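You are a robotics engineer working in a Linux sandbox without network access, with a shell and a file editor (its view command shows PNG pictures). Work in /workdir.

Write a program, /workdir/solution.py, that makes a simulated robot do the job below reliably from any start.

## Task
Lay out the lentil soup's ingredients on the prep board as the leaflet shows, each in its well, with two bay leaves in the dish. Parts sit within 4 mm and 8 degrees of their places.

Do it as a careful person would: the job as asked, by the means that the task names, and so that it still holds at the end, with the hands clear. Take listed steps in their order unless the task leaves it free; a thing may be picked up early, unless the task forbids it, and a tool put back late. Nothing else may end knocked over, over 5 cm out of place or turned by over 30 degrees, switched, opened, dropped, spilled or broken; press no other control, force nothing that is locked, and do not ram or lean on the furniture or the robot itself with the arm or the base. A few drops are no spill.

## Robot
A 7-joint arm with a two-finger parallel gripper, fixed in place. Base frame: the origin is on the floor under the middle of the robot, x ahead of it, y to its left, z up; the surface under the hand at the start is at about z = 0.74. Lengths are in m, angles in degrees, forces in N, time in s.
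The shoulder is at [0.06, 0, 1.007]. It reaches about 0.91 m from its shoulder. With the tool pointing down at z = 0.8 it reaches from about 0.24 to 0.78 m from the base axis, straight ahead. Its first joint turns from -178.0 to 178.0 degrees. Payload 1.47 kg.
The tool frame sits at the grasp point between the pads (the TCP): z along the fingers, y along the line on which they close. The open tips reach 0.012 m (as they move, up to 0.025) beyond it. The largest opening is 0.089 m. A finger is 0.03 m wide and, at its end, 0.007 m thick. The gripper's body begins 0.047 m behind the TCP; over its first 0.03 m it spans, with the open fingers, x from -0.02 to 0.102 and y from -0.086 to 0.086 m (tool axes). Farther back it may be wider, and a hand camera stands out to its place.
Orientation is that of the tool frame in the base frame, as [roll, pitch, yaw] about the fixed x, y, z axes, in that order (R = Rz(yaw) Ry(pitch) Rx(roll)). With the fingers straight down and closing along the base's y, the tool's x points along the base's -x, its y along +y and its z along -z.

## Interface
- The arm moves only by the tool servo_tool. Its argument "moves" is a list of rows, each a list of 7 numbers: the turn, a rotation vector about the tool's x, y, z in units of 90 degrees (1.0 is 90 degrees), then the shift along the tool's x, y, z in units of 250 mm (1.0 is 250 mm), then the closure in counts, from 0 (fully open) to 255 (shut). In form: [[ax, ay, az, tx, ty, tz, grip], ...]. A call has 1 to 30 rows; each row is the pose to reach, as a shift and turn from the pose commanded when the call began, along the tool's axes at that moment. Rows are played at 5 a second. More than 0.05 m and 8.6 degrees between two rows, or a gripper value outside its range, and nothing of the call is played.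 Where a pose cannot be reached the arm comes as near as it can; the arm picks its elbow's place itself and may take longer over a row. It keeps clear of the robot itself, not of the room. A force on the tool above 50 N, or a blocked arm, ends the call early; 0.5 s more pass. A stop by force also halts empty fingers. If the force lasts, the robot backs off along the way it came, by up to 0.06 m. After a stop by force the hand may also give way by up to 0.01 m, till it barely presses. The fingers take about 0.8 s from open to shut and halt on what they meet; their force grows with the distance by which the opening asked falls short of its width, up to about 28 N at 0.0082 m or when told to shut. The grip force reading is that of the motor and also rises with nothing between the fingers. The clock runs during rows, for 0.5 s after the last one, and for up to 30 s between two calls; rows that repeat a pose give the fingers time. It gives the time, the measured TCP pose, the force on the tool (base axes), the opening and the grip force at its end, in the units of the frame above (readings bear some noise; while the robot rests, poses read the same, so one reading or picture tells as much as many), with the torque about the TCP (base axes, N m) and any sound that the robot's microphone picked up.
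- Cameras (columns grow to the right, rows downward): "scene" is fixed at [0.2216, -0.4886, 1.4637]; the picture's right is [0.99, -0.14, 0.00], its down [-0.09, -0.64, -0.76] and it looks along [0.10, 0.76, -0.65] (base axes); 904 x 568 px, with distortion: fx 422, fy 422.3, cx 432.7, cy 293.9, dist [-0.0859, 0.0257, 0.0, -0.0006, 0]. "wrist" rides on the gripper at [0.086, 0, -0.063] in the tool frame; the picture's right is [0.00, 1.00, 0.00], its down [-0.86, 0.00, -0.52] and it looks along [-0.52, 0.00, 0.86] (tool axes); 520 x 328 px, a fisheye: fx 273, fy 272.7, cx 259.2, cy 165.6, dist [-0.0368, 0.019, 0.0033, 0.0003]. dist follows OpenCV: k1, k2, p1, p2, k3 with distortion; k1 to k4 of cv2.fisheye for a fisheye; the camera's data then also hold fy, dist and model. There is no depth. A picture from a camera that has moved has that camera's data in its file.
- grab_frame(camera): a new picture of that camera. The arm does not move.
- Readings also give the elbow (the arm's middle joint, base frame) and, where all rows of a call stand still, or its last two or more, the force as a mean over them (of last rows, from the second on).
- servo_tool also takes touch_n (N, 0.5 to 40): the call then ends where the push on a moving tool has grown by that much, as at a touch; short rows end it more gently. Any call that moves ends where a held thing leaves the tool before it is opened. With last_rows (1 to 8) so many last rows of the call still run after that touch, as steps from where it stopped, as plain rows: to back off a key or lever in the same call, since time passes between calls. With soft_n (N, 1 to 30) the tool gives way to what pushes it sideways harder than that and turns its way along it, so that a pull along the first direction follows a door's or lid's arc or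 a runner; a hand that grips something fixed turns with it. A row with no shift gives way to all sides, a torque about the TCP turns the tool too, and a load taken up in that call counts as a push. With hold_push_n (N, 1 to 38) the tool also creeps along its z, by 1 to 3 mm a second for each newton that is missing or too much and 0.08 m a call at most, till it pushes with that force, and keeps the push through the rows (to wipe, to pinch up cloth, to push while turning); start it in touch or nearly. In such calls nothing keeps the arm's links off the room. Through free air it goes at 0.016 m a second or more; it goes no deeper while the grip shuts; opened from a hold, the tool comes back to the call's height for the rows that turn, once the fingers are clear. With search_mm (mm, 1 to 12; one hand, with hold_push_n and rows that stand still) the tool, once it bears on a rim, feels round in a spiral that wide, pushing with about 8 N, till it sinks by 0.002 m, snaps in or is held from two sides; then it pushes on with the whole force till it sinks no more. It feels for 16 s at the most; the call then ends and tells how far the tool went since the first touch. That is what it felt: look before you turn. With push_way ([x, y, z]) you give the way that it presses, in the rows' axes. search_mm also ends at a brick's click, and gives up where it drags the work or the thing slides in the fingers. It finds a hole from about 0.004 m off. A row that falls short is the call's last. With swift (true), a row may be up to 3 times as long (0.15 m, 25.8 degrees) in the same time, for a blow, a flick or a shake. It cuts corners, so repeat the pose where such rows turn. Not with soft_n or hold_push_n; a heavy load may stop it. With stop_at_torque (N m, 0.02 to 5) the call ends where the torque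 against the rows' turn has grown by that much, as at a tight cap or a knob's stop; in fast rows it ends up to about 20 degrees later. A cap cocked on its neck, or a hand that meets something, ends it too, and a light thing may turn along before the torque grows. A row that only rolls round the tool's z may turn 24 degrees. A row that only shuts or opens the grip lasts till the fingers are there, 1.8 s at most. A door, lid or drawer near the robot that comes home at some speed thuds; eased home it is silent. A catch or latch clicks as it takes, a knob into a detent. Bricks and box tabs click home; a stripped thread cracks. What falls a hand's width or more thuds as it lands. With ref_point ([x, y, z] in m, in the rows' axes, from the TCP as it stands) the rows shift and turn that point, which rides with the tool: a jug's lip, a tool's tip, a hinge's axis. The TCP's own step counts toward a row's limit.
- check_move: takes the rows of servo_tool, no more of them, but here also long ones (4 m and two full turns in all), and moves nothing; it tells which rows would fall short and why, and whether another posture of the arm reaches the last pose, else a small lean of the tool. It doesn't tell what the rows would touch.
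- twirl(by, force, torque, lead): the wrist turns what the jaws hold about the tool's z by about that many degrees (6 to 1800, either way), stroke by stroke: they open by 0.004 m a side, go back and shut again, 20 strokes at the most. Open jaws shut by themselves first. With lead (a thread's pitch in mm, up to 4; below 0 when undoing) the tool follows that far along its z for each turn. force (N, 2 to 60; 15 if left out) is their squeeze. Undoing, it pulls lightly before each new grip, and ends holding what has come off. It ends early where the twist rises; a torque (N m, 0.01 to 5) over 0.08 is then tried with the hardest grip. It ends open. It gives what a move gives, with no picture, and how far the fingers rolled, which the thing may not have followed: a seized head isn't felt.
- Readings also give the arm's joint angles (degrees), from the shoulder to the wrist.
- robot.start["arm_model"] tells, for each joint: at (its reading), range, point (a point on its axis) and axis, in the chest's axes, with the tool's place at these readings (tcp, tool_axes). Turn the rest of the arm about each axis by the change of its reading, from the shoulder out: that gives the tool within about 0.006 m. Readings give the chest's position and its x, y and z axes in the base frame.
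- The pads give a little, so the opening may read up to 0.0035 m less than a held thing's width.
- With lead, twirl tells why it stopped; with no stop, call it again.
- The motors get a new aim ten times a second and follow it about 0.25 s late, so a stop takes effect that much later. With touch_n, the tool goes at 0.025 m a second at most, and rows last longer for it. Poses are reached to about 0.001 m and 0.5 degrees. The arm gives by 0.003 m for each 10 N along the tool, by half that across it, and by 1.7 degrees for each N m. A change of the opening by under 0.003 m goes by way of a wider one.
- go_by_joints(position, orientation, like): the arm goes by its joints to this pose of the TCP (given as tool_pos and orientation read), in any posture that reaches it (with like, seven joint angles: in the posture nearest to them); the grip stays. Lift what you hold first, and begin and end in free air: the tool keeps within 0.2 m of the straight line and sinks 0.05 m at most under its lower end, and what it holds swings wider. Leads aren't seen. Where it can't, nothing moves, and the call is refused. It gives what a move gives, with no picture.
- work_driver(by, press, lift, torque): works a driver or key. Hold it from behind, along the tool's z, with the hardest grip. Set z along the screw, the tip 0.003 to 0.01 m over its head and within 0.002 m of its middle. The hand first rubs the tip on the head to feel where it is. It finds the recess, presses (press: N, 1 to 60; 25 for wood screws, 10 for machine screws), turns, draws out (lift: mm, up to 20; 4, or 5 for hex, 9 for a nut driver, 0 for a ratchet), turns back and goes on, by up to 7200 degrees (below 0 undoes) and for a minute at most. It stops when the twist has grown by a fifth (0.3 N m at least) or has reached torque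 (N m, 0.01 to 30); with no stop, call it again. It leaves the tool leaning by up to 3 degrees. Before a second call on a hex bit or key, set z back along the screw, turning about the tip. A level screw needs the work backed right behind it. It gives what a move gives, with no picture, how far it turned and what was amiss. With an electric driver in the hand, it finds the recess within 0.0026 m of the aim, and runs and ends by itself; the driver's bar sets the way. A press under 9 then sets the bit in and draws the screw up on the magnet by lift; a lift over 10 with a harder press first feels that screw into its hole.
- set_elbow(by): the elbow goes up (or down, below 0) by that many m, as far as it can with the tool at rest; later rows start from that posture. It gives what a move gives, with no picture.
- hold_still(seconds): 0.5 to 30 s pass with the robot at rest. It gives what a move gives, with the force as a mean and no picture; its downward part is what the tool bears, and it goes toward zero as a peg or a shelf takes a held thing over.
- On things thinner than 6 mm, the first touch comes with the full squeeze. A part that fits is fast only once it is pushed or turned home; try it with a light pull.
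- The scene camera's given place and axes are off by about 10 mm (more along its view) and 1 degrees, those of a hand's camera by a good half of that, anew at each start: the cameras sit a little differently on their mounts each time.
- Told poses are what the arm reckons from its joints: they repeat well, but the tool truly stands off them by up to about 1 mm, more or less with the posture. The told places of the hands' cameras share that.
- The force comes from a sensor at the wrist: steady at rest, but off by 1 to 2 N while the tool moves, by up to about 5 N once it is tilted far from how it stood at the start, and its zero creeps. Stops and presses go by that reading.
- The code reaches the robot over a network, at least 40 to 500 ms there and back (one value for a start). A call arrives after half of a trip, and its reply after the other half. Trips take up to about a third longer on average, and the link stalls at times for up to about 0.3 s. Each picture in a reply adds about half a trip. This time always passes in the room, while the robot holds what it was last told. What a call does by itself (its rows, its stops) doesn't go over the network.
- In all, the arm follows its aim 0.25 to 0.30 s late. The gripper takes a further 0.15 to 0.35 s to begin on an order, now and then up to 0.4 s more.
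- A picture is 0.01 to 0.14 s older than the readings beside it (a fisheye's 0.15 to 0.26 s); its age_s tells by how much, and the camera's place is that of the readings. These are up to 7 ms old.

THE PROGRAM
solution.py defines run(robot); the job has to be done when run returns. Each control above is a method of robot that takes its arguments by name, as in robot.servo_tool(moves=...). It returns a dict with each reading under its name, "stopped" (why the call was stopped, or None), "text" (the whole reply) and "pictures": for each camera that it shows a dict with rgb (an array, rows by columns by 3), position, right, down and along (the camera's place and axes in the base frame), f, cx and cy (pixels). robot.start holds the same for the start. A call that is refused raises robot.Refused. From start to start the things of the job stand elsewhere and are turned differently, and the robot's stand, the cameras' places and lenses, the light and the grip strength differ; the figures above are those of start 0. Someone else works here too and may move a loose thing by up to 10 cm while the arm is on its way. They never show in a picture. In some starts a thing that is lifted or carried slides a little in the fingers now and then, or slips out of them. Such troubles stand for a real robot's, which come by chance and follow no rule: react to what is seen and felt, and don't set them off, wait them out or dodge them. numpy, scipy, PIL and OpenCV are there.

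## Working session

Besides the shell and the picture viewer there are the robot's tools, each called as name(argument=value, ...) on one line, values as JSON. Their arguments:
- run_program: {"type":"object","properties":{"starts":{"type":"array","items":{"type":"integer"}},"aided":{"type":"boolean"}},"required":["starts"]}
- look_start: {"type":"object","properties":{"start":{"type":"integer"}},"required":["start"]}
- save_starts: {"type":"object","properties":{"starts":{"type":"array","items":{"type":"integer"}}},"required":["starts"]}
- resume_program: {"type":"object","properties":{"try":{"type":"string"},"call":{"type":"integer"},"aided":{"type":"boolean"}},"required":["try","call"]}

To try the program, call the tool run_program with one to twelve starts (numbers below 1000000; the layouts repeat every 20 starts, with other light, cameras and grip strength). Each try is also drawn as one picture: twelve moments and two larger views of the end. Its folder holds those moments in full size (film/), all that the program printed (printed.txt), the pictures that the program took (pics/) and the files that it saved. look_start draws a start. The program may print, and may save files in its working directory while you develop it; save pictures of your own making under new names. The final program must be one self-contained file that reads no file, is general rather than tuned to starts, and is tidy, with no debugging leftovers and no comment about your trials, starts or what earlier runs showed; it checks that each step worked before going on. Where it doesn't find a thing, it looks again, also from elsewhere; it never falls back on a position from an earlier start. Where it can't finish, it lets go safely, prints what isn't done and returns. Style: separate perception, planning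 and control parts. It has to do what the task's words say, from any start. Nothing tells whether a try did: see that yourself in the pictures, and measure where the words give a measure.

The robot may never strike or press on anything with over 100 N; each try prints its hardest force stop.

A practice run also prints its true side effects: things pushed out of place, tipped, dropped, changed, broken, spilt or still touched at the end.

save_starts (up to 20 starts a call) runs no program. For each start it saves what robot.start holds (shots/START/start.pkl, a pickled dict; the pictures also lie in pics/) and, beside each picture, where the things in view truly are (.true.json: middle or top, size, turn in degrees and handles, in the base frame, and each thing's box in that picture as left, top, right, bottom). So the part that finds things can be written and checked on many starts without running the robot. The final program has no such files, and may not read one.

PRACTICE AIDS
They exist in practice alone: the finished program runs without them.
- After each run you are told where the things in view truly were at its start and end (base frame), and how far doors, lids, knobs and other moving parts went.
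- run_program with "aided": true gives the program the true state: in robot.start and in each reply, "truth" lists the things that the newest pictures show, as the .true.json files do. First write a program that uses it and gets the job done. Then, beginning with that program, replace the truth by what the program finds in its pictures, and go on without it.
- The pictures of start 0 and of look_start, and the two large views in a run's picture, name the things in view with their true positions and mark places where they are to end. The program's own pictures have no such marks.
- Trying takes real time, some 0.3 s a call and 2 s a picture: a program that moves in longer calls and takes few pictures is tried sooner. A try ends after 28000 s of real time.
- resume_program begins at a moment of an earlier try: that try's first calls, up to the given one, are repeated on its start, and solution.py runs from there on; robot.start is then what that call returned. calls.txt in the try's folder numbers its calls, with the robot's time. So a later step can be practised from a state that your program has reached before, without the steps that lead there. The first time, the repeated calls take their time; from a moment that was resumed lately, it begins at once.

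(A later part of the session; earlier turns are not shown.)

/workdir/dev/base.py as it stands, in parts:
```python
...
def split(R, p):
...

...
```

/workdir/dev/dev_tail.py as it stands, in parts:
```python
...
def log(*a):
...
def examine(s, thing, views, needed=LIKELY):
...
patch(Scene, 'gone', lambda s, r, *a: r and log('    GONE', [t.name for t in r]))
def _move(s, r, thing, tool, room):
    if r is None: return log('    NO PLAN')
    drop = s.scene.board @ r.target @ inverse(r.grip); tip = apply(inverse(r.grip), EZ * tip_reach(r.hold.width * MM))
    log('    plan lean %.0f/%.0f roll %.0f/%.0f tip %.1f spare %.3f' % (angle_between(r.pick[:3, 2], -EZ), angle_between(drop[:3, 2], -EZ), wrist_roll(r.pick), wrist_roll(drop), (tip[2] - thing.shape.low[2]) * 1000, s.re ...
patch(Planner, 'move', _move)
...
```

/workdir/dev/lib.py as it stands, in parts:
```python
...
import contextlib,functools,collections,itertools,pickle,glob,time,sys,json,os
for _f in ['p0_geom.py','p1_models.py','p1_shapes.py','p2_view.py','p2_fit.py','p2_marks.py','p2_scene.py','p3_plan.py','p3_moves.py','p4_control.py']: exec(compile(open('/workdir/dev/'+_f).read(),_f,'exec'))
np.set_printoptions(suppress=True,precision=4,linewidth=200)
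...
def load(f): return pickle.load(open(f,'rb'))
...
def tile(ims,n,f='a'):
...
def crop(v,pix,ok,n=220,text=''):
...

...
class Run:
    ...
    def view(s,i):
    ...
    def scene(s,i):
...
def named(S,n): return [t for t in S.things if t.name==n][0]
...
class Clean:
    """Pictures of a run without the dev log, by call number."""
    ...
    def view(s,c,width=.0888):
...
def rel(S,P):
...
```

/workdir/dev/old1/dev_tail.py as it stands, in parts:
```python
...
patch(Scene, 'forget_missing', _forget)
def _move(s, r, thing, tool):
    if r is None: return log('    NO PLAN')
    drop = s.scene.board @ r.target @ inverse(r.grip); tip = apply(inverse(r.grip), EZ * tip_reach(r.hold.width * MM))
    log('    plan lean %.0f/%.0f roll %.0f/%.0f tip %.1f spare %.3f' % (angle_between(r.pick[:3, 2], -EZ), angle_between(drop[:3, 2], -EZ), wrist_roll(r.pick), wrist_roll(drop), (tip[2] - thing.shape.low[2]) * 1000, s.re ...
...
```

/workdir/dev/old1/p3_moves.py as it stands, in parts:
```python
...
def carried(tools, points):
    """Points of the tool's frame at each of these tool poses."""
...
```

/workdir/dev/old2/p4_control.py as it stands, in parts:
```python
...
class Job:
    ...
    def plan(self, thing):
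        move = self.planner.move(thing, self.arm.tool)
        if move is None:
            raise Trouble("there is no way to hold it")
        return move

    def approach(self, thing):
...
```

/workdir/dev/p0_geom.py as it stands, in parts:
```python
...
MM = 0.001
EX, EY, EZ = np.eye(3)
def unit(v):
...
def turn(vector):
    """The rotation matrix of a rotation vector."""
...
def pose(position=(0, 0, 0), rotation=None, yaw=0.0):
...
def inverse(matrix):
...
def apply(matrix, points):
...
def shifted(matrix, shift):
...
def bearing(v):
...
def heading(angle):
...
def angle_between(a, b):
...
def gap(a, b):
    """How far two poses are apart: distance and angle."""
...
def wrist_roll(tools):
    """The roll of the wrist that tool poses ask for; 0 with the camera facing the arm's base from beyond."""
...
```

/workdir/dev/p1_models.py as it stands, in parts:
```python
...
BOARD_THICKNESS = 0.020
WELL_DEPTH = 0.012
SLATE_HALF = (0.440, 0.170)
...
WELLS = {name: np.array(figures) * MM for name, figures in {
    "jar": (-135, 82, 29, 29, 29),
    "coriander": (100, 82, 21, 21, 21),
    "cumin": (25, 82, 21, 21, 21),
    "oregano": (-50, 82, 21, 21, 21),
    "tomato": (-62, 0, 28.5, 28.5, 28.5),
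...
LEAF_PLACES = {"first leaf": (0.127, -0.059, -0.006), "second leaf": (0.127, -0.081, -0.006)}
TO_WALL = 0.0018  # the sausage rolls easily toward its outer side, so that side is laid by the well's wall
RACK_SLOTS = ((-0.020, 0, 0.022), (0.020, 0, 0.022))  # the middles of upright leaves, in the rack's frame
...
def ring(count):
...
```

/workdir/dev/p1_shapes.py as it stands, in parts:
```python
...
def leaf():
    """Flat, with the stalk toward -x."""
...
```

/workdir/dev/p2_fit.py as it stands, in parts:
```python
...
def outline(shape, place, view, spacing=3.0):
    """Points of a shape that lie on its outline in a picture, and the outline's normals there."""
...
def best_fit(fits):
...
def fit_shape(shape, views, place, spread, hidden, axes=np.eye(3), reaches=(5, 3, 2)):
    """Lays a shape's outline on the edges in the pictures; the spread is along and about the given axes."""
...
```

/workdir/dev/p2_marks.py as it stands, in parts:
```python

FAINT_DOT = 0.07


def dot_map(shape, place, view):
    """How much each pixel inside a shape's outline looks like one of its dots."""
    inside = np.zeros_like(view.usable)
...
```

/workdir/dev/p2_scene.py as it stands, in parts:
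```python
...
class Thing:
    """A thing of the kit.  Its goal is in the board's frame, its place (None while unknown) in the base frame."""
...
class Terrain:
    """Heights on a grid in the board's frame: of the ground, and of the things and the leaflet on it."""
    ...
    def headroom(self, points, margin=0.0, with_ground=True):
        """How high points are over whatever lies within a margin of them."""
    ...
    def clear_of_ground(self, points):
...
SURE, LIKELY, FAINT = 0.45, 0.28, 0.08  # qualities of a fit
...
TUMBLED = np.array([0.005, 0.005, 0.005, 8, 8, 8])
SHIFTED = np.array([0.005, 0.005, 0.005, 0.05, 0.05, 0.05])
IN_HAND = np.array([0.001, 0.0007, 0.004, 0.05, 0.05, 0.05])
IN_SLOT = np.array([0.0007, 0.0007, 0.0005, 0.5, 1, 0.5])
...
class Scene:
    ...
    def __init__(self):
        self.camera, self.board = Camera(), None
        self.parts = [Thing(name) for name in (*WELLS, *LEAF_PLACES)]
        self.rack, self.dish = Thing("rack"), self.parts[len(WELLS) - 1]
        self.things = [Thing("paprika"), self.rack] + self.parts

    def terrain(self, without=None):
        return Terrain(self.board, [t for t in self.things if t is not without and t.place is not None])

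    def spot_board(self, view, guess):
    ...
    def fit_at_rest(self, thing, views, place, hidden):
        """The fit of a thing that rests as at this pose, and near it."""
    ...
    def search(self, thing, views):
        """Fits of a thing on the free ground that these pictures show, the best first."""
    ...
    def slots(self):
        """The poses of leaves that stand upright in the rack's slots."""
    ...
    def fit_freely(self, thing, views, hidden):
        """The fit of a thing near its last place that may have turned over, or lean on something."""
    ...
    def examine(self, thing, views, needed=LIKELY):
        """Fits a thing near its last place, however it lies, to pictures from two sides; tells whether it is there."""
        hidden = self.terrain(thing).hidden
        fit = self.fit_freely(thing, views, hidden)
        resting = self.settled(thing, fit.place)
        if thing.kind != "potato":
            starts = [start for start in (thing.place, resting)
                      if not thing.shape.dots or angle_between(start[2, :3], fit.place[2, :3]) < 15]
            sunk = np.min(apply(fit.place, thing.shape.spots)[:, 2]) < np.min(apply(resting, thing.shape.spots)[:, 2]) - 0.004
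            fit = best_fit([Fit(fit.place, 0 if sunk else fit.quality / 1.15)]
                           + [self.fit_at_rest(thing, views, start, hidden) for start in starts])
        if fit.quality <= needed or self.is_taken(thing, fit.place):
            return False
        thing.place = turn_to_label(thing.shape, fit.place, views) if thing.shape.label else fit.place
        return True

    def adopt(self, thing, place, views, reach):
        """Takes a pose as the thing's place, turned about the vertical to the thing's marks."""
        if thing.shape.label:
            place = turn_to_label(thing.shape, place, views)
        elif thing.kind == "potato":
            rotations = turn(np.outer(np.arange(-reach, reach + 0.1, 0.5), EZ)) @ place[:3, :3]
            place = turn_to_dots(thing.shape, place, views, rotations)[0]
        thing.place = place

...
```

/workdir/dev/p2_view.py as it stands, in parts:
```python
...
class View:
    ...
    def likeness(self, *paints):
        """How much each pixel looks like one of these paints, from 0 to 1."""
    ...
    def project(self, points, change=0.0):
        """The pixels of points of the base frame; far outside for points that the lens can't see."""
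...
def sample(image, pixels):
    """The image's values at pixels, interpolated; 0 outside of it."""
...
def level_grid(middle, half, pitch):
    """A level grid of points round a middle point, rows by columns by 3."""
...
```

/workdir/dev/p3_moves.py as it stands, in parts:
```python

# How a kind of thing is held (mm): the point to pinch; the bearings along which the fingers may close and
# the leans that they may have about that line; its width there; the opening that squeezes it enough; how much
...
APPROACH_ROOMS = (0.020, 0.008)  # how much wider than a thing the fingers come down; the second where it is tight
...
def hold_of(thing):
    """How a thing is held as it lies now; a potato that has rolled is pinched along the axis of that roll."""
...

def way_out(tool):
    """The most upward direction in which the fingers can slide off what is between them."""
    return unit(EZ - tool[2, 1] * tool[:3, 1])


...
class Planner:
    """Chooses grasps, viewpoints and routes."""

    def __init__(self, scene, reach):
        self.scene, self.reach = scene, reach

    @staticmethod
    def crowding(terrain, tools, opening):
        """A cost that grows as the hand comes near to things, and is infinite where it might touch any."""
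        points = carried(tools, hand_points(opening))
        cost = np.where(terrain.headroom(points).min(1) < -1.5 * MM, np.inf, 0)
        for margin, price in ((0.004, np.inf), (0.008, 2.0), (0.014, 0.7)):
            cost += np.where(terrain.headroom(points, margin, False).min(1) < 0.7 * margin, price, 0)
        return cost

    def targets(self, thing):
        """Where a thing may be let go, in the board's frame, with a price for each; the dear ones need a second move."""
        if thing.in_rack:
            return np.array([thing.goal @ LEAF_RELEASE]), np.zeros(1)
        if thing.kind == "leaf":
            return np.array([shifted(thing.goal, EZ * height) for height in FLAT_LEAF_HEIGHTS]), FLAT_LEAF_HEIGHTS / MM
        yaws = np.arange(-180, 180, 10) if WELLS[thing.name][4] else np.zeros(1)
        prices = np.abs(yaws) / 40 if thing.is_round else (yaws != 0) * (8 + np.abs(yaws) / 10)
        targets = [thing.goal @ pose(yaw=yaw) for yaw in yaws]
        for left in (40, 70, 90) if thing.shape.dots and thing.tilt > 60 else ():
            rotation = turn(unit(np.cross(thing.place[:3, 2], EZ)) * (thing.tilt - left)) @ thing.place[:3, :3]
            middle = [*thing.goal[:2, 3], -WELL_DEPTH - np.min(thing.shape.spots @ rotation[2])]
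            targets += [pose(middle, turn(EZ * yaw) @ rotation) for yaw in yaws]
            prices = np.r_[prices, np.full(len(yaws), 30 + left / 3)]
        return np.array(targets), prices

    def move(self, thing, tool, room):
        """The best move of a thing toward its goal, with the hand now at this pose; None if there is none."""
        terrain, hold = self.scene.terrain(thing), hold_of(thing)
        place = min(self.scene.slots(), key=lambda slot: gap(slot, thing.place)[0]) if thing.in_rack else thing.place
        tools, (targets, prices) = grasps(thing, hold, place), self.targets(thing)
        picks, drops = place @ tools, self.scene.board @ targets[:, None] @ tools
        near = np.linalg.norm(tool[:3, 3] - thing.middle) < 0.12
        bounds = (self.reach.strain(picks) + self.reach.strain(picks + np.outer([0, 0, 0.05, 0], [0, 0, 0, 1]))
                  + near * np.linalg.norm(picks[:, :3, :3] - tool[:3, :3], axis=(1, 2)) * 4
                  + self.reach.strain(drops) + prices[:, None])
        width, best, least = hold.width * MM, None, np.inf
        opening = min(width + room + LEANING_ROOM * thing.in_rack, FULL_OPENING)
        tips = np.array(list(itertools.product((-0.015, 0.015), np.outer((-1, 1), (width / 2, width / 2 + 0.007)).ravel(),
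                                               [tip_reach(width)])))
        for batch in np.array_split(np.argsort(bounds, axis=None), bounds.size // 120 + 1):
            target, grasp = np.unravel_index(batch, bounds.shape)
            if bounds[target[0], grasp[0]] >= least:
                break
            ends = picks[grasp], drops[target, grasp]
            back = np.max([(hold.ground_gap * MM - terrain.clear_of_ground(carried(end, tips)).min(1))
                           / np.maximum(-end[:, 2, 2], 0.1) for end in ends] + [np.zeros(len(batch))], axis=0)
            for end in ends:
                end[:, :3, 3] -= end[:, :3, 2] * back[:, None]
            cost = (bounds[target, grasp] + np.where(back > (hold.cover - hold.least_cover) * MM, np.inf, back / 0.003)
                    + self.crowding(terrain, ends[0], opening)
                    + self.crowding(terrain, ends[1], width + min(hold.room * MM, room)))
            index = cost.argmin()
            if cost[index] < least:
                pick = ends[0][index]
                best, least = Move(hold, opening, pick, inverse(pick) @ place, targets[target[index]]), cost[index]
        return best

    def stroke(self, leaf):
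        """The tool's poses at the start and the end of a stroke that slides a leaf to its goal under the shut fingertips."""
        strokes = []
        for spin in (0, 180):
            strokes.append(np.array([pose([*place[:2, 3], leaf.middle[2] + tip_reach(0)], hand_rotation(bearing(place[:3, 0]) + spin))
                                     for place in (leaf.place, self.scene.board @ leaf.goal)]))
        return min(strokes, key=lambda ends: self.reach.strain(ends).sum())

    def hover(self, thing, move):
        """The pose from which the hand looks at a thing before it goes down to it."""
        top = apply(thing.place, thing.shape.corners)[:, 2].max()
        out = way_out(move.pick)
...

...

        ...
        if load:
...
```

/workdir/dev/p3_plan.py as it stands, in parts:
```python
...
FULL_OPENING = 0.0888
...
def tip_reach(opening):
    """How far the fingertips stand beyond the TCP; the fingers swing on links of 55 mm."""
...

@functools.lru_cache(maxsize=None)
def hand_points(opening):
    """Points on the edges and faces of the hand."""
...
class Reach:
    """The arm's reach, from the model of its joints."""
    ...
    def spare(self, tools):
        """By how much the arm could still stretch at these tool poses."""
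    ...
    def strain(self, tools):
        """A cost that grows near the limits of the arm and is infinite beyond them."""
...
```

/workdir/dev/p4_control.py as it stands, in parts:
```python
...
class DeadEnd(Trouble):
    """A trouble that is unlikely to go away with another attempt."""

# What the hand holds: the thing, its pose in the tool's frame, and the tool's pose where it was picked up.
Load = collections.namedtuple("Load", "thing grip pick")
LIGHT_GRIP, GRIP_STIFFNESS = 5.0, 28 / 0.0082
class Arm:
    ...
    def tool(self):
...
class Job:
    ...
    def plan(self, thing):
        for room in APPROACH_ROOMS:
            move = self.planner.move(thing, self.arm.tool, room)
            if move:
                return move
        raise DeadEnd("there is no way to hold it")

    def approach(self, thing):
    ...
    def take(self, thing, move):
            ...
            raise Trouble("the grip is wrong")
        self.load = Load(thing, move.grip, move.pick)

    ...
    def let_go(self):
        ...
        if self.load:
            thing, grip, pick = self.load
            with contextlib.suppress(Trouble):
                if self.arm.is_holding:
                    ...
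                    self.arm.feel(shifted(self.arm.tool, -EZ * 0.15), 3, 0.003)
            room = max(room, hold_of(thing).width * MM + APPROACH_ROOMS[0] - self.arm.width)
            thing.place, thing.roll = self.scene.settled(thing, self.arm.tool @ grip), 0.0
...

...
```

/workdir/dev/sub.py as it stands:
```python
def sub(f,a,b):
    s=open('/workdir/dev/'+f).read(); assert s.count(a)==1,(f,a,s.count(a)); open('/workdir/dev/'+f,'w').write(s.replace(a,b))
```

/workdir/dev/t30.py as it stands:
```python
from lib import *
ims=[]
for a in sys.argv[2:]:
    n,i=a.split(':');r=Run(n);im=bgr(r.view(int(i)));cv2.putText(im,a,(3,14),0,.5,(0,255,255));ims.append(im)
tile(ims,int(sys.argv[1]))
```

View /workdir/v/a.png

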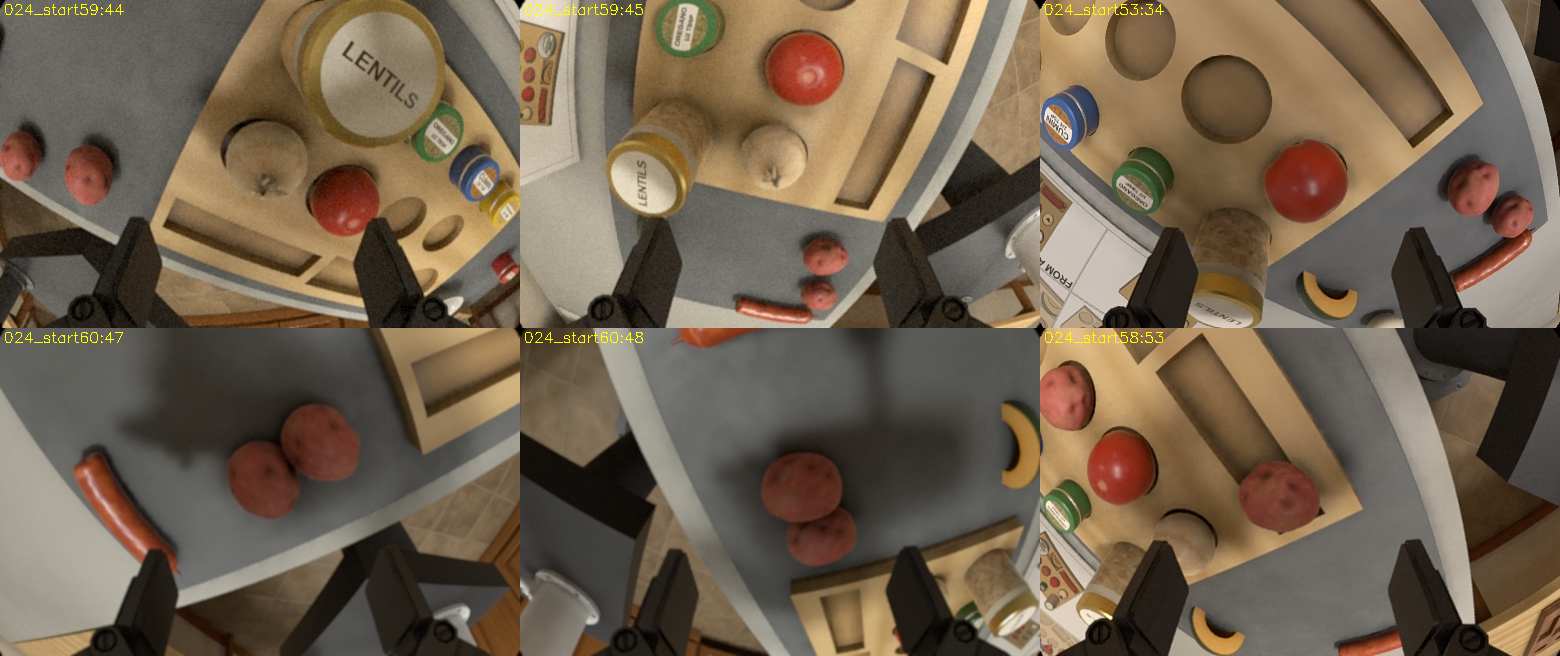

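```bash
cd /workdir/runs; for f in 019*/log.txt 023*/log.txt 024*/log.txt; do for n in first second; do grep -A40 "== $n leaf" $f | grep -v "== " | grep -m1 -E "examine #[0-9]+ $n leaf|DROP" | sed -E "s/^.*(first|second) leaf \[[^]]*\]/\1/" | grep -v DROP | sed "s/$/ ${f%%/*}/" ; done; done | sort | cut -c1-100 | awk '{print $1,$2,$3,$5,$7,$8,$10,$11,$12}' | column -c 200
```

```text
bash: column: command not found
```

```bash
cd /workdir/runs; for s in 54 56 58; do echo "--- $s"; awk '/DROP.*leaf/{p=1} p' 024_start$s/log.txt | grep -E "DROP|TROUBLE|feel|grip 1|grip [12][0-9]\.|examine.*leaf|done|FAILED" | grep -v "grip 2[0-9].[0-9] -> 2[0-9].[0-9] 0.[01] N" | head -24 | cut -c1-135 | sed -E 's/ +/ /g; s/examine #[0-9]+ //; s/\[[0-9., ]*\] \(/(/'; done
```

```text
--- 54
 823.1 DROP first leaf (224.9 -35.2 34.1 y-1 t62)
 827.0 TROUBLE in set_down dropped on purpose
 838.8 first leaf [0.29, 0.07, 0.19] NO (238.7 -46.2 -20.3 y-22 t19) TRUE(251.3 -57.9 -18.8 y-53 t3)
 848.2 first leaf (251.3 -57.4 -19.3 y-53 t1) TRUE(251.3 -57.9 -18.8 y-53 t3)
 857.4 feel short 0.6 F [-0.9, 0.1, 0.1] w 0.0406
 859.0 feel short 3.1 F [-1.0, -0.1, 0.4] w 0.0406
 860.3 grip 16.5 -> 16.6 0.8 N
 864.1 grip 15.3 -> 15.4 1.0 N
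 864.1 TROUBLE in take the grip is wrong
 875.5 first leaf (250.5 -57.8 -19.0 y-50 t1) TRUE(250.5 -58.6 -18.8 y-49 t3)
 884.7 feel short 1.0 F [-0.4, -0.4, 0.0] w 0.0413
 890.5 feel short 3.0 F [-0.6, -0.2, -0.2] w 0.0413
 892.2 grip 16.5 -> 16.3 0.3 N
 899.2 grip 15.1 -> 15.7 0.6 N
 899.2 TROUBLE in take the grip is wrong
 911.1 first leaf (249.7 -58.3 -19.1 y-47 t2) TRUE(249.8 -59.3 -18.8 y-47 t3)
 919.9 feel short 1.6 F [-0.4, -0.3, 0.2] w 0.0403
 924.4 feel short 3.3 F [-0.7, -0.2, 0.5] w 0.0403
 925.9 grip 16.5 -> 18.9 4.7 N
 941.0 feel short 0.7 F [-0.3, -0.6, -0.1] w 0.0182
 942.1 grip 22.2 -> 22.1 0.2 N
 952.0 first leaf (127.0 -59.0 -6.8 y-7 t0) TRUE(126.8 -59.5 -6.6 y-7 t3)
 959.7 feel short 0.7 F [0.0, -0.4, -0.2] w 0.0
 962.9 feel short 5.1 F [-0.3, -0.1, 0.6] w 0.0
--- 56
 976.0 DROP second leaf (187.3 -68.1 51.6 y-2 t55)
 979.6 TROUBLE in set_down dropped on purpose
 991.2 second leaf [0.43, 0.07, 0.18] NO (189.5 -62.9 -26.1 y-53 t15) TRUE(215.0 -76.6 -15.5 y-16 t3)
1000.2 second leaf (214.8 -77.3 -18.7 y-17 t0) TRUE(215.0 -76.6 -15.5 y-16 t3)
1008.8 feel short 0.2 F [0.0, 0.5, 1.2] w 0.0409
1010.3 feel short 4.8 F [0.2, -0.1, 1.0] w 0.0409
1011.9 grip 16.5 -> 15.7 1.8 N
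1014.7 grip 15.6 -> 15.1 0.0 N
1014.7 TROUBLE in take the grip is wrong
1025.6 second leaf (214.4 -77.2 -17.8 y-16 t1) TRUE(213.6 -76.6 -15.5 y-15 t3)
1035.3 feel short 0.3 F [0.1, 0.0, 0.2] w 0.0409
1036.5 feel short 4.6 F [0.1, -0.1, 0.6] w 0.0409
1038.1 grip 16.5 -> 16.5 1.6 N
1040.9 grip 15.5 -> 15.7 0.1 N
1040.9 TROUBLE in take the grip is wrong
1051.6 second leaf (214.5 -77.7 -18.5 y-15 t1) TRUE(214.4 -77.3 -15.5 y-14 t3)
1064.0 feel short 0.6 F [0.2, 0.0, 0.4] w 0.0409
1065.2 feel short 5.1 F [-0.2, 0.1, 0.7] w 0.0409
1066.7 grip 16.5 -> 16.8 0.0 N
1069.1 grip 15.0 -> 15.1 0.7 N
1069.1 TROUBLE in take the grip is wrong
1080.0 second leaf (216.3 -83.4 -18.1 y-19 t1) TRUE(215.9 -82.9 -15.5 y-18 t175)
1089.9 feel short 0.4 F [0.3, -0.2, 0.5] w 0.0403
1091.0 feel short 5.3 F [0.1, 0.1, 0.8] w 0.0403
--- 58
 675.7 DROP first leaf (298.0 -102.1 24.3 y-6 t78)
 679.6 TROUBLE in set_down dropped on purpose
 691.3 first leaf (312.9 -105.9 -18.3 y-13 t1) TRUE(313.9 -105.4 -17.5 y-14 t3)
 698.9 feel short 0.4 F [1.3, 1.0, -0.4] w 0.0403
 700.9 feel short 2.7 F [1.5, 1.0, 0.3] w 0.0403
 702.4 grip 16.5 -> 16.8 1.7 N
 705.8 grip 15.5 -> 15.5 0.0 N
 705.8 TROUBLE in take the grip is wrong
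 716.5 first leaf (312.9 -106.8 -18.7 y-10 t1) TRUE(314.6 -106.1 -17.5 y-11 t3)
 726.3 feel short 0.5 F [1.0, 0.8, -0.2] w 0.0409
 728.4 feel short 2.8 F [1.1, 0.6, 0.4] w 0.0409
 729.9 grip 16.5 -> 17.5 3.2 N
 732.9 grip 16.0 -> 15.5 0.0 N
 732.9 TROUBLE in take the grip is wrong
 744.2 first leaf (313.1 -107.7 -18.6 y-8 t1) TRUE(313.9 -106.8 -17.5 y-9 t3)
 754.9 feel short 0.5 F [1.0, 0.9, -0.5] w 0.0403
 756.6 feel short 3.0 F [1.2, 0.6, 0.2] w 0.0403
 757.9 grip 16.5 -> 16.5 0.0 N
 760.7 grip 15.0 -> 16.8 4.4 N
 761.9 TROUBLE in carry stopped in row 3: the held thing left the tool; the commanded pose is now the measured one
 772.9 first leaf (312.0 -110.6 -18.7 y-5 t1) TRUE(313.9 -109.6 -17.5 y-6 t3)
 782.7 feel short 0.8 F [1.2, 0.4, -0.3] w 0.0409
 786.0 feel short 3.0 F [0.9, 0.5, -0.3] w 0.0413
 787.3 grip 16.5 -> 16.5 0.9 N
```

```bash
cd /workdir/dev; cat > t31.py <<'E'
from lib import *
import re
rows={'first':[],'second':[]};qs=[]
for d in sorted(glob.glob('/workdir/runs/0[12][0-9]_*/log.txt')):
    name=d.split('/')[-2]
    if int(name[:3])<19 or not os.path.exists(d[:-3]+'pkl'): continue
    L=open(d).read();r=None
    for n in rows:
        part=L.split(f'== {n} leaf')
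        if len(part)<2 or 'DROP' in part[1].split('examine #')[1 if len(part[1].split('examine #'))>1 else 0]: continue
        m=re.search(r'examine #(\d+) %s leaf \[.*?\] \((\S+) (\S+) \S+ y(\S+) t\S+\) TRUE\((\S+) (\S+) (\S+) y(\S+) t(\d+)'%n,part[1])
        if not m or 'DROP' in part[1][:m.start()]: continue
        g=[float(x) for x in m.groups()]
        if abs(g[4]-127)>15: continue
        rows[n].append(g[1:])
        r=r or Run(name);i=int(g[0]);S=r.scene(i);t=named(S,n+' leaf');V=[r.view(i-1),r.view(i)];hid=S.terrain(t).hidden
        P=S.board@pose([g[1]/1e3,g[2]/1e3,-.006],yaw=g[7])
        qs.append([S.fit_at_rest(t,V,Q,hid).quality for Q in (P,P@pose(yaw=180))])
for n,v in rows.items():
    v=np.array(v);print(n,len(v),'median est x y yaw | true x y z yaw',np.median(v,0)[:7].round(1),'sd',v.std(0)[:7].round(1));print(' y',v[:,4].round(0),'\n yaw',v[:,6])
qs=np.array(qs);print(np.sort(qs[:,0]/qs[:,1]).round(2))
E
python3 t31.py; grep -h "^ *[0-9.]* board" ../runs/02[34]*/log.txt | awk '{print $4,$5}' | tr '\n' ' '
```

```text
first 17 median est x y yaw | true x y z yaw [126.3 -59.8   0.  126.8 -59.8  -6.3   0. ] sd [1.7 0.8 2.7 1.9 0.7 0.8 2.9]
 y [-59. -59. -59. -60. -59. -60. -60. -60. -61. -58. -60. -60. -60. -61. -60. -61. -60.] 
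 yaw [ 1.  2.  5.  3.  2.  0.  1.  2.  1. -1. -1. -0. -1. -2. -2. -9. -1.]
second 14 median est x y yaw | true x y z yaw [126.1 -81.6   0.5 126.7 -81.4  -6.4   0.5] sd [1.7 0.5 1.6 1.8 0.7 0.5 1.6]
 y [-81. -81. -82. -81. -82. -81. -81. -82. -82. -83. -81. -81. -82. -82.] 
 yaw [ 2.  3. -2.  2.  0.  2.  1. -0. -2.  1.  0.  2. -1. -2.]
[1.09 1.09 1.11 1.13 1.13 1.14 1.14 1.15 1.16 1.16 1.16 1.17 1.17 1.19 1.19 1.19 1.19 1.2  1.2  1.2  1.21 1.21 1.21 1.21 1.22 1.22 1.23 1.23 1.26 1.28 1.28]
0.2219 0.7727] 0.2226 0.7715] 0.2218 0.7725] 0.2244 0.7717] 0.2214 0.7701] 0.2219 0.7725] 0.2212 0.7714] 0.2219 0.7718] 0.2221 0.7725] 0.2216 0.7725] 
```

```bash
cd /workdir/dev; mkdir -p old4; cp p*.py dev_tail.py old4/; cat > ed1.py <<'E'
from sub import sub
# ---- leaves
open('p2_marks.py','a').write('''

def covers(shape, place, points, margin=0.0):
    """Which points lie over or under a flat, convex shape."""
    ways = ring(36).T
    return np.all(apply(inverse(place), points) @ ways < np.max(shape.corners @ ways, axis=0) + margin, axis=-1)


def rough_flats(shape, floor, views, hidden, count):
    """Rough poses of one or two like, flat shapes, which may overlap, that best explain their paint on a floor."""
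    grid, yaws = apply(floor, level_grid(np.zeros(3), (0.045, 0.045), MM)), range(0, 360, 6)
    seen = [sample(view.usable, view.project(grid)) * ~hidden(grid, view.eye) for view in views]
    likes = [sample(view.likeness(*shape.paints), view.project(grid)) for view in views]
    evidence = np.float32(np.sum(np.multiply(seen, likes) * 2 - seen, 0) / np.maximum(np.sum(seen, 0), 1))
    masks = [np.float32(covers(shape, pose(yaw=yaw), level_grid(np.zeros(3), shape.high[[0, 0]], MM))) for yaw in yaws]

    def best(others, among=range(len(yaws))):
        left = evidence * ~np.any([covers(shape, other, grid) for other in others], axis=0)
        gains = np.array([cv2.filter2D(left, -1, masks[index], borderType=cv2.BORDER_CONSTANT) for index in among])
        index, row, column = np.unravel_index(gains.argmax(), gains.shape)
        return pose(grid[row, column], floor[:3, :3] @ turn(EZ * yaws[among[index]])), gains.max() / masks[0].sum()

    first, share = best([])
    rated = [(share, [first])]
    for among in np.array_split(range(len(yaws)), 10) if count > 1 else ():
        pair = [best([], among)[0]]
        for _ in range(4):
            pair = [pair[-1], best(pair[-1:])[0]]
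        both = covers(shape, pair[0], grid) | covers(shape, pair[1], grid)
        rated.append((evidence[both].sum() / masks[0].sum() - 0.15, pair))
    return max(rated, key=lambda item: item[0])[1]
''')
sub('p2_marks.py','''

FAINT_DOT = 0.07
''','''

FAINT_DOT = 0.07
SHIFTED = np.array([0.005, 0.005, 0.005, 0.05, 0.05, 0.05])  # the spread of a fit that finds a shift alone
''')
sub('p2_scene.py','SHIFTED = np.array([0.005, 0.005, 0.005, 0.05, 0.05, 0.05])\n','')
sub('p2_scene.py','''        self.rack, self.dish = Thing("rack"), self.parts[len(WELLS) - 1]
''','''        self.rack, self.dish, self.leaves = Thing("rack"), self.parts[len(WELLS) - 1], self.parts[len(WELLS):]
''')
sub('p2_scene.py','''    def terrain(self, without=None):
        return Terrain(self.board, [t for t in self.things if t is not without and t.place is not None])
''','''    def terrain(self, *without):
        return Terrain(self.board, [thing for thing in self.things if thing not in without and thing.place is not None])

    def in_dish(self, thing):
        return (thing.kind == "leaf" and not thing.in_rack and self.dish.place is not None
                and np.linalg.norm((thing.middle - self.dish.middle)[:2]) < 0.035)
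''')
sub('p2_scene.py','''        hidden = self.terrain(thing).hidden
        fit = self.fit_freely(thing, views, hidden)
        resting''','''        if self.in_dish(thing):
            return self.examine_dish(thing, views)
        hidden = self.terrain(thing).hidden
        fit = self.fit_freely(thing, views, hidden)
        if thing.kind == "leaf":
            fit = self.fit_either_way(thing, views, fit.place, hidden)
        resting''')
sub('p2_scene.py','''    def adopt(self''','''    def fit_either_way(self, leaf, views, place, hidden):
        """The fit of a leaf near a pose, as that is or end for end."""
        starts = [place @ pose([shift, 0, 0], yaw=yaw) for shift in (-0.003, 0, 0.003) for yaw in (0, 180)]
        return best_fit(fit_shape(leaf.shape, views, start, LYING, hidden, reaches=(4, 3, 2, 2)) for start in starts)

    def examine_dish(self, leaf, views):
        """Fits the leaves in the dish, which may touch or overlap; tells whether this one is among them."""
        leaves = [other for other in self.leaves if other is not leaf and self.in_dish(other)] + [leaf]
        behind, floor = self.terrain(*leaves).hidden, pose(self.dish.middle - EZ * DISH_FLOOR, self.board[:3, :3])
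        places, fits = rough_flats(leaf.shape, floor, views, behind, len(leaves)), []
        for place in places:
            others = [other for other in places if other is not place]
            fits.append(self.fit_either_way(leaf, views, place, lambda points, eye: behind(points, eye) | np.any(
                [covers(leaf.shape, other, points, MM) for other in others], axis=0)))
        places = sorted((fit.place for fit in fits if fit.quality > LIKELY), key=lambda p: -p[:3, 3] @ self.board[:3, 1])
        for other, place in zip(self.leaves if len(places) > 1 else leaves, places):
            other.place = place
        return len(places) == len(leaves)

    def adopt(self''')
sub('p2_scene.py','IN_HAND =','LYING = np.array([0.005, 0.005, 0.001, 1, 1, 10])\nIN_HAND =')
sub('p1_models.py','TO_WALL =','DISH_FLOOR = 0.0085  # how far under the dish\'s middle a leaf lies in it\nTO_WALL =')
E
python3 ed1.py; cat > t29.py <<'E'
from lib import *
r=Clean('025_start203');S=r.S
for t in S.parts: t.place=S.board@t.goal
a,b=S.parts[-2:];ims=[]
for cs in ((312,314),(322,324),(333,335),(343,345)):
    V=[r.view(c) for c in cs];t0=time.time()
    print(S.examine(b,V),rel(S,a.place),rel(S,b.place),round(time.time()-t0,1))
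    for v in V:
        px=np.vstack([v.project(apply(t.place,outline(t.shape,t.place,v)[0])) for t in (a,b)]);ims.append(crop(v,px,np.arange(len(px))<len(px)/2,250))
b.place=S.board@b.goal;a.place=S.board@a.goal
print(S.examine(b,[r.view(288),r.view(290)]),rel(S,a.place))
R=Run('024_start60');L=open('/workdir/runs/024_start60/log.txt').read().splitlines()
import re
i=[int(re.search(r'#(\d+)',l).group(1)) for l in L[[k for k,l in enumerate(L) if 'DROP' in l and 'leaf' in l][0]:] if 'examine' in l][0]
S=R.scene(i);a,b=S.leaves;V=[R.view(i-1),R.view(i)];b.place=S.board@b.goal;print(S.examine(b,V),rel(S,a.place),rel(S,b.place),[(apply(inverse(S.board),t['centre']).round(4),t['yaw']+45,t['tilt']) for t in R.pics[i]['truth'] if 'leaf' in t['name'] and 'let' not in t['name']])
for v in V:
    px=np.vstack([v.project(apply(t.place,outline(t.shape,t.place,v)[0])) for t in (a,b)]);ims.append(crop(v,px,np.arange(len(px))<len(px)/2,250))
tile(ims,6)
E
python3 t29.py
```

```text
True (126.8 -61.9 -5.9 y-1 t1) (123.9 -85.1 -6.0 y-20 t2) 2.8
True (136.3 -60.6 -6.5 y-28 t1) (121.2 -77.2 -6.4 y-66 t1) 2.8
True (135.6 -63.2 -6.2 y-31 t1) (118.4 -80.0 -6.0 y-70 t2) 2.7
True (136.0 -61.2 -6.1 y-32 t2) (122.9 -81.2 -6.2 y-49 t0) 2.8
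False (126.9 -61.6 -6.0 y-1 t2)
True (125.1 -60.1 -5.8 y0 t2) (137.8 -71.7 -7.3 y73 t2) [(array([ 0.1264, -0.0611, -0.0071]), -1.0, 4), (array([ 0.139 , -0.0726, -0.0061]), 73.0, 7)]
```

View /workdir/v/a.png

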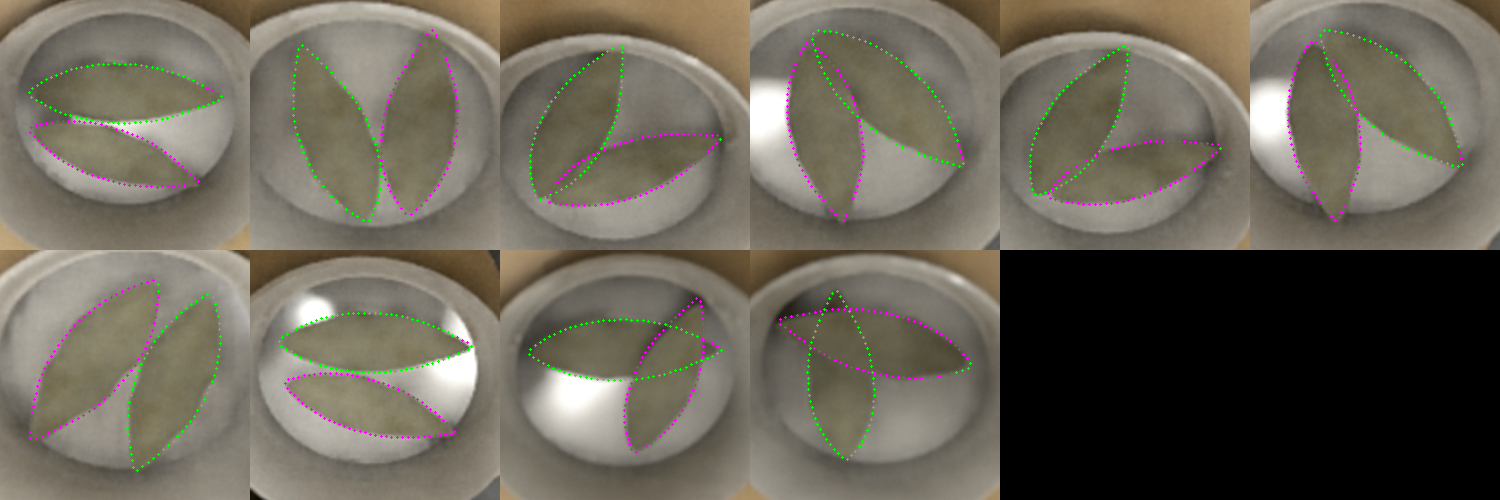

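```bash
cd /workdir/dev; cat > ed2.py <<'E'
from sub import sub
f='p3_moves.py';s=open(f).read()
a=s.index('# How a kind of thing is held');b=s.index('def way_out')
s=s[:a]+'''# How a kind of thing is held (mm): the point to pinch; the lines along which the fingers may close and the
# leans that they may have about them; its width there; the opening that squeezes it enough; how much wider
# they open to let go; how far beyond that point the fingertips reach, at most and at least; and how far they
# keep over the ground.
Hold = collections.namedtuple("Hold", "point lines leans width squeeze room cover least_cover ground_gap")
ALL_ROUND, ANY_LEAN, SOME_LEAN = ring(36)[:18], range(-56, 57, 8), range(-24, 25, 6)
TIN_HOLD = Hold((0, 0, 5), ALL_ROUND, ANY_LEAN, 40, 0, 10, 9.5, -1, 1.8)
HOLDS = {
    "jar": Hold((0, 0, 17), ALL_ROUND, ANY_LEAN, 56, 0, 10, 15, 6, 2),
    "coriander": TIN_HOLD,
    "cumin": TIN_HOLD,
    "oregano": TIN_HOLD,
    "tomato": Hold((0, 0, -1), ALL_ROUND, ANY_LEAN, 52, 47.2, 12, 10, 3, 1),
    "onion": Hold((0, 0, 1), ALL_ROUND, ANY_LEAN, 50, 46.2, 10, 10, 3, 1),
    "potato": Hold((0, 0, 0), [EY], ANY_LEAN, 43, 38.5, 10, 10, 2, 1),
    "squash": Hold((0, 0, 0), [EY], SOME_LEAN, 38, 35.2, 10, 9, 5, -1),
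    "sausage": Hold((0, 2.5, 0), [EY], SOME_LEAN, 28, 25.2, 2, 4, 1, 0.3),
    "dish": Hold((0, 0, 1.5), ring(36), [0], 6, 0, 10, 0, -2, 0.5),
    "leaf": Hold((12, 0, 0), [EZ], range(-16, 17, 8), 2, 0, 6, 0, -1, 1)}
FLAT_LEAF_HOLD = Hold((0, 0, 0), [EY], [0], 20.5, 16.5, 4, 0, -2, 0.5)
DISH_WALL = (0.0405, 18.0)  # where the dish is pinched: the wall's radius, and the fingers' slant
LEANING_ROOM = 0.010  # how much wider the fingers come down round a leaf that leans in its slot
# A leaf from the rack is let go aslant with its stalk down, so that it falls flat on its place; one that was
# picked up flat is let go at the least of these heights at which the fingers are clear of the dish.
LEAF_RELEASE = pose([-0.0252, 0.0006, 0], turn(EY * -45)) @ pose([0.030, 0, 0])
FLAT_LEAF_HEIGHTS = np.array([0.010, 0.014, 0.018, 0.022, 0.028])

# What a move may come down to, from the best to the last resort: how much wider than the thing the fingers
# come down, how far they keep from other things, and whether odd holds and stopovers will do.
Terms = collections.namedtuple("Terms", "room margin makeshift")
TERMS = (Terms(0.020, 0.004, False), Terms(0.008, 0.004, False), Terms(0.020, 0.004, True),
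         Terms(0.008, 0.004, True), Terms(0.006, 0.002, True))

# One move of a thing: the opening and the tool's pose at the pick, the thing's pose in the tool's frame, and its
# target on the board.
Move = collections.namedtuple("Move", "hold opening pick grip target")


def hold_along(thing, lines):
    """The hold of a ball-like thing along other lines than its usual ones."""
    hold, width = HOLDS[thing.kind], np.ptp(thing.shape.spots @ lines[0]) / MM
    return hold._replace(point=(0, 0, 0), lines=lines, width=width, squeeze=width - hold.width + hold.squeeze)


def holds_of(thing, makeshift):
    """How a thing can be held as it lies now; a potato that has rolled is pinched along the axis of that roll."""
    if thing.kind == "leaf" and not thing.in_rack:
        return [FLAT_LEAF_HOLD]
    holds = [HOLDS[thing.kind]]
    if thing.kind == "potato" and thing.tilt > 15:
        holds = [hold_along(thing, [heading(bearing(thing.place[2, :3]) + side) for side in (90, 80, 100)])]
    if makeshift and thing.shape.dots:
        holds += [hold_along(thing, [line]) for line in ring(24)[:12] @ thing.place[:3, :3] if abs(line[2]) < 0.8]
    return holds


def grasps(thing, hold, place):
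    """The tool's poses, in the thing's frame, at which it can be pinched."""
    tools, down = [], -place[2, :3]
    for across in hold.lines:
        point, along = np.array(hold.point) * MM, unit(down - (down @ across) * across)
        if thing.kind == "dish":
            slant = turn(np.cross(EZ, across) * DISH_WALL[1])
            point, along, across = point + across * DISH_WALL[0], slant @ -EZ, slant @ across
        for lean, y in itertools.product(hold.leans, (across, -across)):
            z = turn(across * lean) @ along
            tcp = point + z * (hold.cover * MM - tip_reach(hold.width * MM))
            tools.append(pose(tcp, np.c_[np.cross(y, z), y, z]))
    return np.array(tools)


def drawn_back(tools, distances):
    """The tool's poses, moved back along the fingers."""
    tools = tools.copy()
    tools[:, :3, 3] -= tools[:, :3, 2] * np.reshape(distances, (-1, 1))
    return tools


'''+s[b:]
a=s.index('    @staticmethod\n    def crowding');b=s.index('    def stroke')
s=s[:a]+'''    @staticmethod
    def crowding(terrain, tools, opening, least):
        """A cost that grows as the hand comes near to things, and is infinite within the least margin of any."""
        points = carried(tools, hand_points(opening))
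        cost = np.where(terrain.headroom(points).min(1) < -1.5 * MM, np.inf, 0)
        for margin, price in ((least, np.inf), (0.008, 2.0), (0.014, 0.7)):
            cost += np.where(terrain.headroom(points, margin, False).min(1) < 0.7 * margin, price, 0)
        return cost

    @staticmethod
    def targets(thing):
        """Where a thing may be let go, in the board's frame, each with a price; dear ones need a second move."""
        if thing.in_rack:
            return [(thing.goal @ LEAF_RELEASE, 0)]
        if thing.kind == "leaf":
            return [(shifted(thing.goal, EZ * height), height / MM) for height in FLAT_LEAF_HEIGHTS]
        return [(thing.goal @ pose(yaw=yaw), abs(yaw) / 40 if thing.is_round else (yaw != 0) * (8 + abs(yaw) / 10))
                for yaw in (range(-180, 180, 10) if WELLS[thing.name][4] else [0])]

    def stopovers(self, thing):
        """Targets from which a second move is easier: on the free slate, or a ball-like thing's well at any tilt."""
        here, spots, tilts = inverse(self.scene.board) @ thing.place, [], [0, thing.tilt]
        points = level_grid(-EZ * BOARD_THICKNESS, np.subtract(SLATE_HALF, 0.07), 0.02).reshape(-1, 3)
        terrain, raised = self.scene.terrain(thing), apply(self.scene.board, points + EZ * MM)
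        free = [terrain.headroom(raised, margin) > 0 for margin in (0.05, 0.07, 0.09)]
        prices = np.where(free[0], 80 - 5 * np.sum(free, 0) + np.linalg.norm(points - here[:3, 3], axis=1) / 0.05, np.inf)
        while np.isfinite(prices.min()) and len(spots) < 3:
            spots.append((points[prices.argmin()], prices.min()))
            prices[np.linalg.norm(points - spots[-1][0], axis=1) < 0.1] = np.inf
        if thing.shape.dots:
            spots.append((np.r_[thing.goal[:2, 3], -WELL_DEPTH], 30))
            tilts += [tilt for tilt in (20, 40, 70, 90) if tilt < thing.tilt - 15]
        targets = []
        for (spot, price), tilt in itertools.product(spots, tilts):
            righted = turn(unit(np.cross(here[:3, 2], EZ)) * (thing.tilt - tilt)) @ here[:3, :3]
            middle = spot - EZ * np.min(thing.shape.spots @ righted[2])
            if thing.tilt - tilt > 10 or np.linalg.norm(middle - here[:3, 3]) > 0.02:
                targets += [(pose(middle, rotation), price + tilt / 3 + abs(bearing(rotation[:, 0])) / 60)
                            for rotation in turn(np.outer(range(0, 360, 15), EZ)) @ righted]
        return targets

    def move(self, thing, tool):
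        """The best move of a thing toward its goal, with the hand now at this pose; None if there is none."""
        terrain = self.scene.terrain(thing)
        for terms in TERMS:
            targets = self.targets(thing) + (self.stopovers(thing) if terms.makeshift and thing.kind != "leaf" else [])
            best = None, np.inf
            for hold in holds_of(thing, terms.makeshift):
                best = self.better_move(best, thing, hold, targets, terms, terrain, tool)
            if best[0]:
                return best[0]
        return None

    def better_move(self, best, thing, hold, targets, terms, terrain, tool):
        """The best move with this hold, and its cost, if that beats the given ones; else those."""
        place = min(self.scene.slots(), key=lambda slot: gap(slot, thing.place)[0]) if thing.in_rack else thing.place
        (targets, prices), width = map(np.array, zip(*targets)), hold.width * MM
        opening = round(min(width + terms.room + LEANING_ROOM * thing.in_rack, FULL_OPENING), 4)
        release = round(width + min(hold.room * MM, terms.room), 4)
        tools, give = grasps(thing, hold, place), (hold.cover - hold.least_cover) * MM
        picks, drops = place @ tools, self.scene.board @ targets[:, None] @ tools
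        crowded = np.minimum(*(self.crowding(terrain, drawn_back(picks, back), opening, terms.margin) for back in (0, give)))
        near = np.linalg.norm(tool[:3, 3] - thing.middle) < 0.12
        bounds = (self.reach.strain(picks) + self.reach.strain(picks + np.outer([0, 0, 0.05, 0], [0, 0, 0, 1]))
                  + near * np.linalg.norm(picks[:, :3, :3] - tool[:3, :3], axis=(1, 2)) * 4
                  + np.where(np.isinf(crowded), np.inf, 0) + self.reach.strain(drops) + prices[:, None])
        tips = np.array([(x, side * (width / 2 + y), tip_reach(width))
                         for x in (-0.015, 0.015) for side in (-1, 1) for y in (0, 0.007)])
        for batch in np.array_split(np.argsort(bounds, axis=None), bounds.size // 120 + 1):
            target, grasp = np.unravel_index(batch, bounds.shape)
            if bounds[target[0], grasp[0]] >= best[1]:
                break
            ends = picks[grasp], drops[target, grasp]
            back = np.max([(hold.ground_gap * MM - terrain.clear_of_ground(carried(end, tips)).min(1))
                           / np.maximum(-end[:, 2, 2], 0.1) for end in ends], axis=0, initial=0)
            pick, drop = (drawn_back(end, back) for end in ends)
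            cost = (bounds[target, grasp] + np.where(back > give, np.inf, back / 0.003)
                    + self.crowding(terrain, pick, opening, terms.margin)
                    + self.crowding(terrain, drop, release, terms.margin))
            index = cost.argmin()
            if cost[index] < best[1]:
                best = Move(hold, opening, pick[index], inverse(pick[index]) @ place, targets[target[index]]), cost[index]
        return best

'''+s[b:]
open(f,'w').write(s)
f='p4_control.py'
sub(f,'''        for room in APPROACH_ROOMS:
            move = self.planner.move(thing, self.arm.tool, room)
            if move:
                return move
        raise DeadEnd("there is no way to hold it")
''','''        move = self.planner.move(thing, self.arm.tool)
        if move is None:
            raise DeadEnd("there is no way to hold it")
        return move
''')
sub(f,'''# What the hand holds: the thing, its pose in the tool's frame, and the tool's pose where it was picked up.
Load = collections.namedtuple("Load", "thing grip pick")''','''# What the hand holds: the thing, its pose in the tool's frame, and the move that it was picked up for.
Load = collections.namedtuple("Load", "thing grip move")''')
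sub(f,'Load(thing, move.grip, move.pick)','Load(thing, move.grip, move)')
sub(f,'''            thing, grip, pick = self.load
''','''            thing, grip, pick = self.load.thing, self.load.grip, self.load.move.pick
''')
sub(f,'hold_of(thing).width * MM + APPROACH_ROOMS[0] - self.arm.width','self.load.move.opening - self.arm.width')
sub('dev_tail.py','def _move(s, r, thing, tool, room):','def _move(s, r, thing, tool):')
sub('dev_tail.py',"'target', rel(s.scene.board @ r.target))","'target', rel(s.scene.board @ r.target), 'open %.0f/%.0f' % (r.hold.width, r.opening * 1000))")
sub('p3_plan.py','lru_cache(maxsize=None)','lru_cache(maxsize=256)')
E
python3 ed2.py; cat > t32.py <<'E'
from lib import *
reach=Reach(load('/workdir/shots/0/start.pkl'))
for n,i,name in (('024_start53',35,'tomato'),('024_start58',54,'second potato'),('024_start60',49,'first potato'),('024_start55',91,'second leaf'),('024_start52',8,'jar'),('024_start52',8,'tomato'),('024_start52',8,'sausage')):
    R=Run(n);S=R.scene(i);t=named(S,name);P=Planner(S,reach);t0=time.time();m=P.move(t,R.pics[i]['tool']+np.outer([0,0,.2,0],[0,0,0,1]))
    print(n,name,rel(S,t.place),'->',m and (rel(S,S.board@m.target),round(m.hold.width),round(m.opening*1e3),'lean',round(angle_between(m.pick[:3,2],-EZ))),round(time.time()-t0,1),'s')
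    if not m:
        pk=t.place@grasps(t,FLAT_LEAF_HOLD,t.place);print(reach.spare(pk),wrist_roll(pk),P.crowding(S.terrain(t),pk,.0265,.002),P.crowding(S.terrain(t),drawn_back(pk,.002),.0265,.002))
E
python3 t32.py
```

```text
024_start53 tomato (-132.1 -1.3 14.5 y-23 t49) -> ('(-62.0 0.0 9.5 y-10 t0)', 52, 72, 'lean', 48) 1.7 s
024_start58 second potato (-138.9 -82.8 11.5 y63 t36) -> ('(78.0 16.0 9.5 y6 t20)', 45, 65, 'lean', 8) 2.5 s
024_start60 first potato (-284.7 -86.6 0.5 y105 t139) -> ('(8.0 6.0 10.8 y-45 t139)', 50, 70, 'lean', 0) 0.8 s
024_start55 second leaf (347.3 -63.3 -18.1 y-12 t1) -> None 0.0 s
[0.0395 0.0395] [128.7151 -51.2849] [inf inf] [inf inf]
024_start52 jar (255.1 109.6 21.3 y-0 t0) -> ('(-135.0 82.0 31.0 y-0 t0)', 56, 76, 'lean', 16) 0.2 s
024_start52 tomato (-295.0 5.4 1.5 y0 t0) -> ('(-62.0 -0.0 9.5 y-0 t0)', 52, 72, 'lean', 0) 0.2 s
024_start52 sausage (-395.5 -70.1 -6.4 y86 t0) -> ('(-100.0 -80.2 1.8 y-0 t0)', 28, 48, 'lean', 0) 0.0 s
```

```bash
cd /workdir/dev; cat > t33.py <<'E'
from lib import *
reach=Reach(load('/workdir/shots/0/start.pkl'))
R=Run('024_start55');S=R.scene(91);t=named(S,'second leaf');T=S.terrain(t)
print([(x.name,rel(S,x.place)) for x in S.things[:2]+S.leaves])
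pk=t.place@grasps(t,FLAT_LEAF_HOLD,t.place)
for p in pk:
    pts=apply(p,hand_points(.0265));h=T.headroom(pts,.002,False);print(h.min(),apply(inverse(S.board),pts[h.argmin()]),T.headroom(pts).min())
E
python3 t33.py; python3 t30.py 3 024_start55:89 024_start55:90 024_start56:95
```

```text
[('paprika', '(320.1 24.6 -1.2 y-1 t0)'), ('rack', '(385.0 -115.8 -7.4 y180 t1)'), ('first leaf', '(126.3 -60.4 -6.0 y-1 t1)'), ('second leaf', '(347.3 -63.3 -18.1 y-12 t1)')]
-0.0054550627 [ 0.3565 -0.0932 -0.0001] 0.0018822812
-0.0054550627 [ 0.3565 -0.0932 -0.0001] 0.0018822812
```

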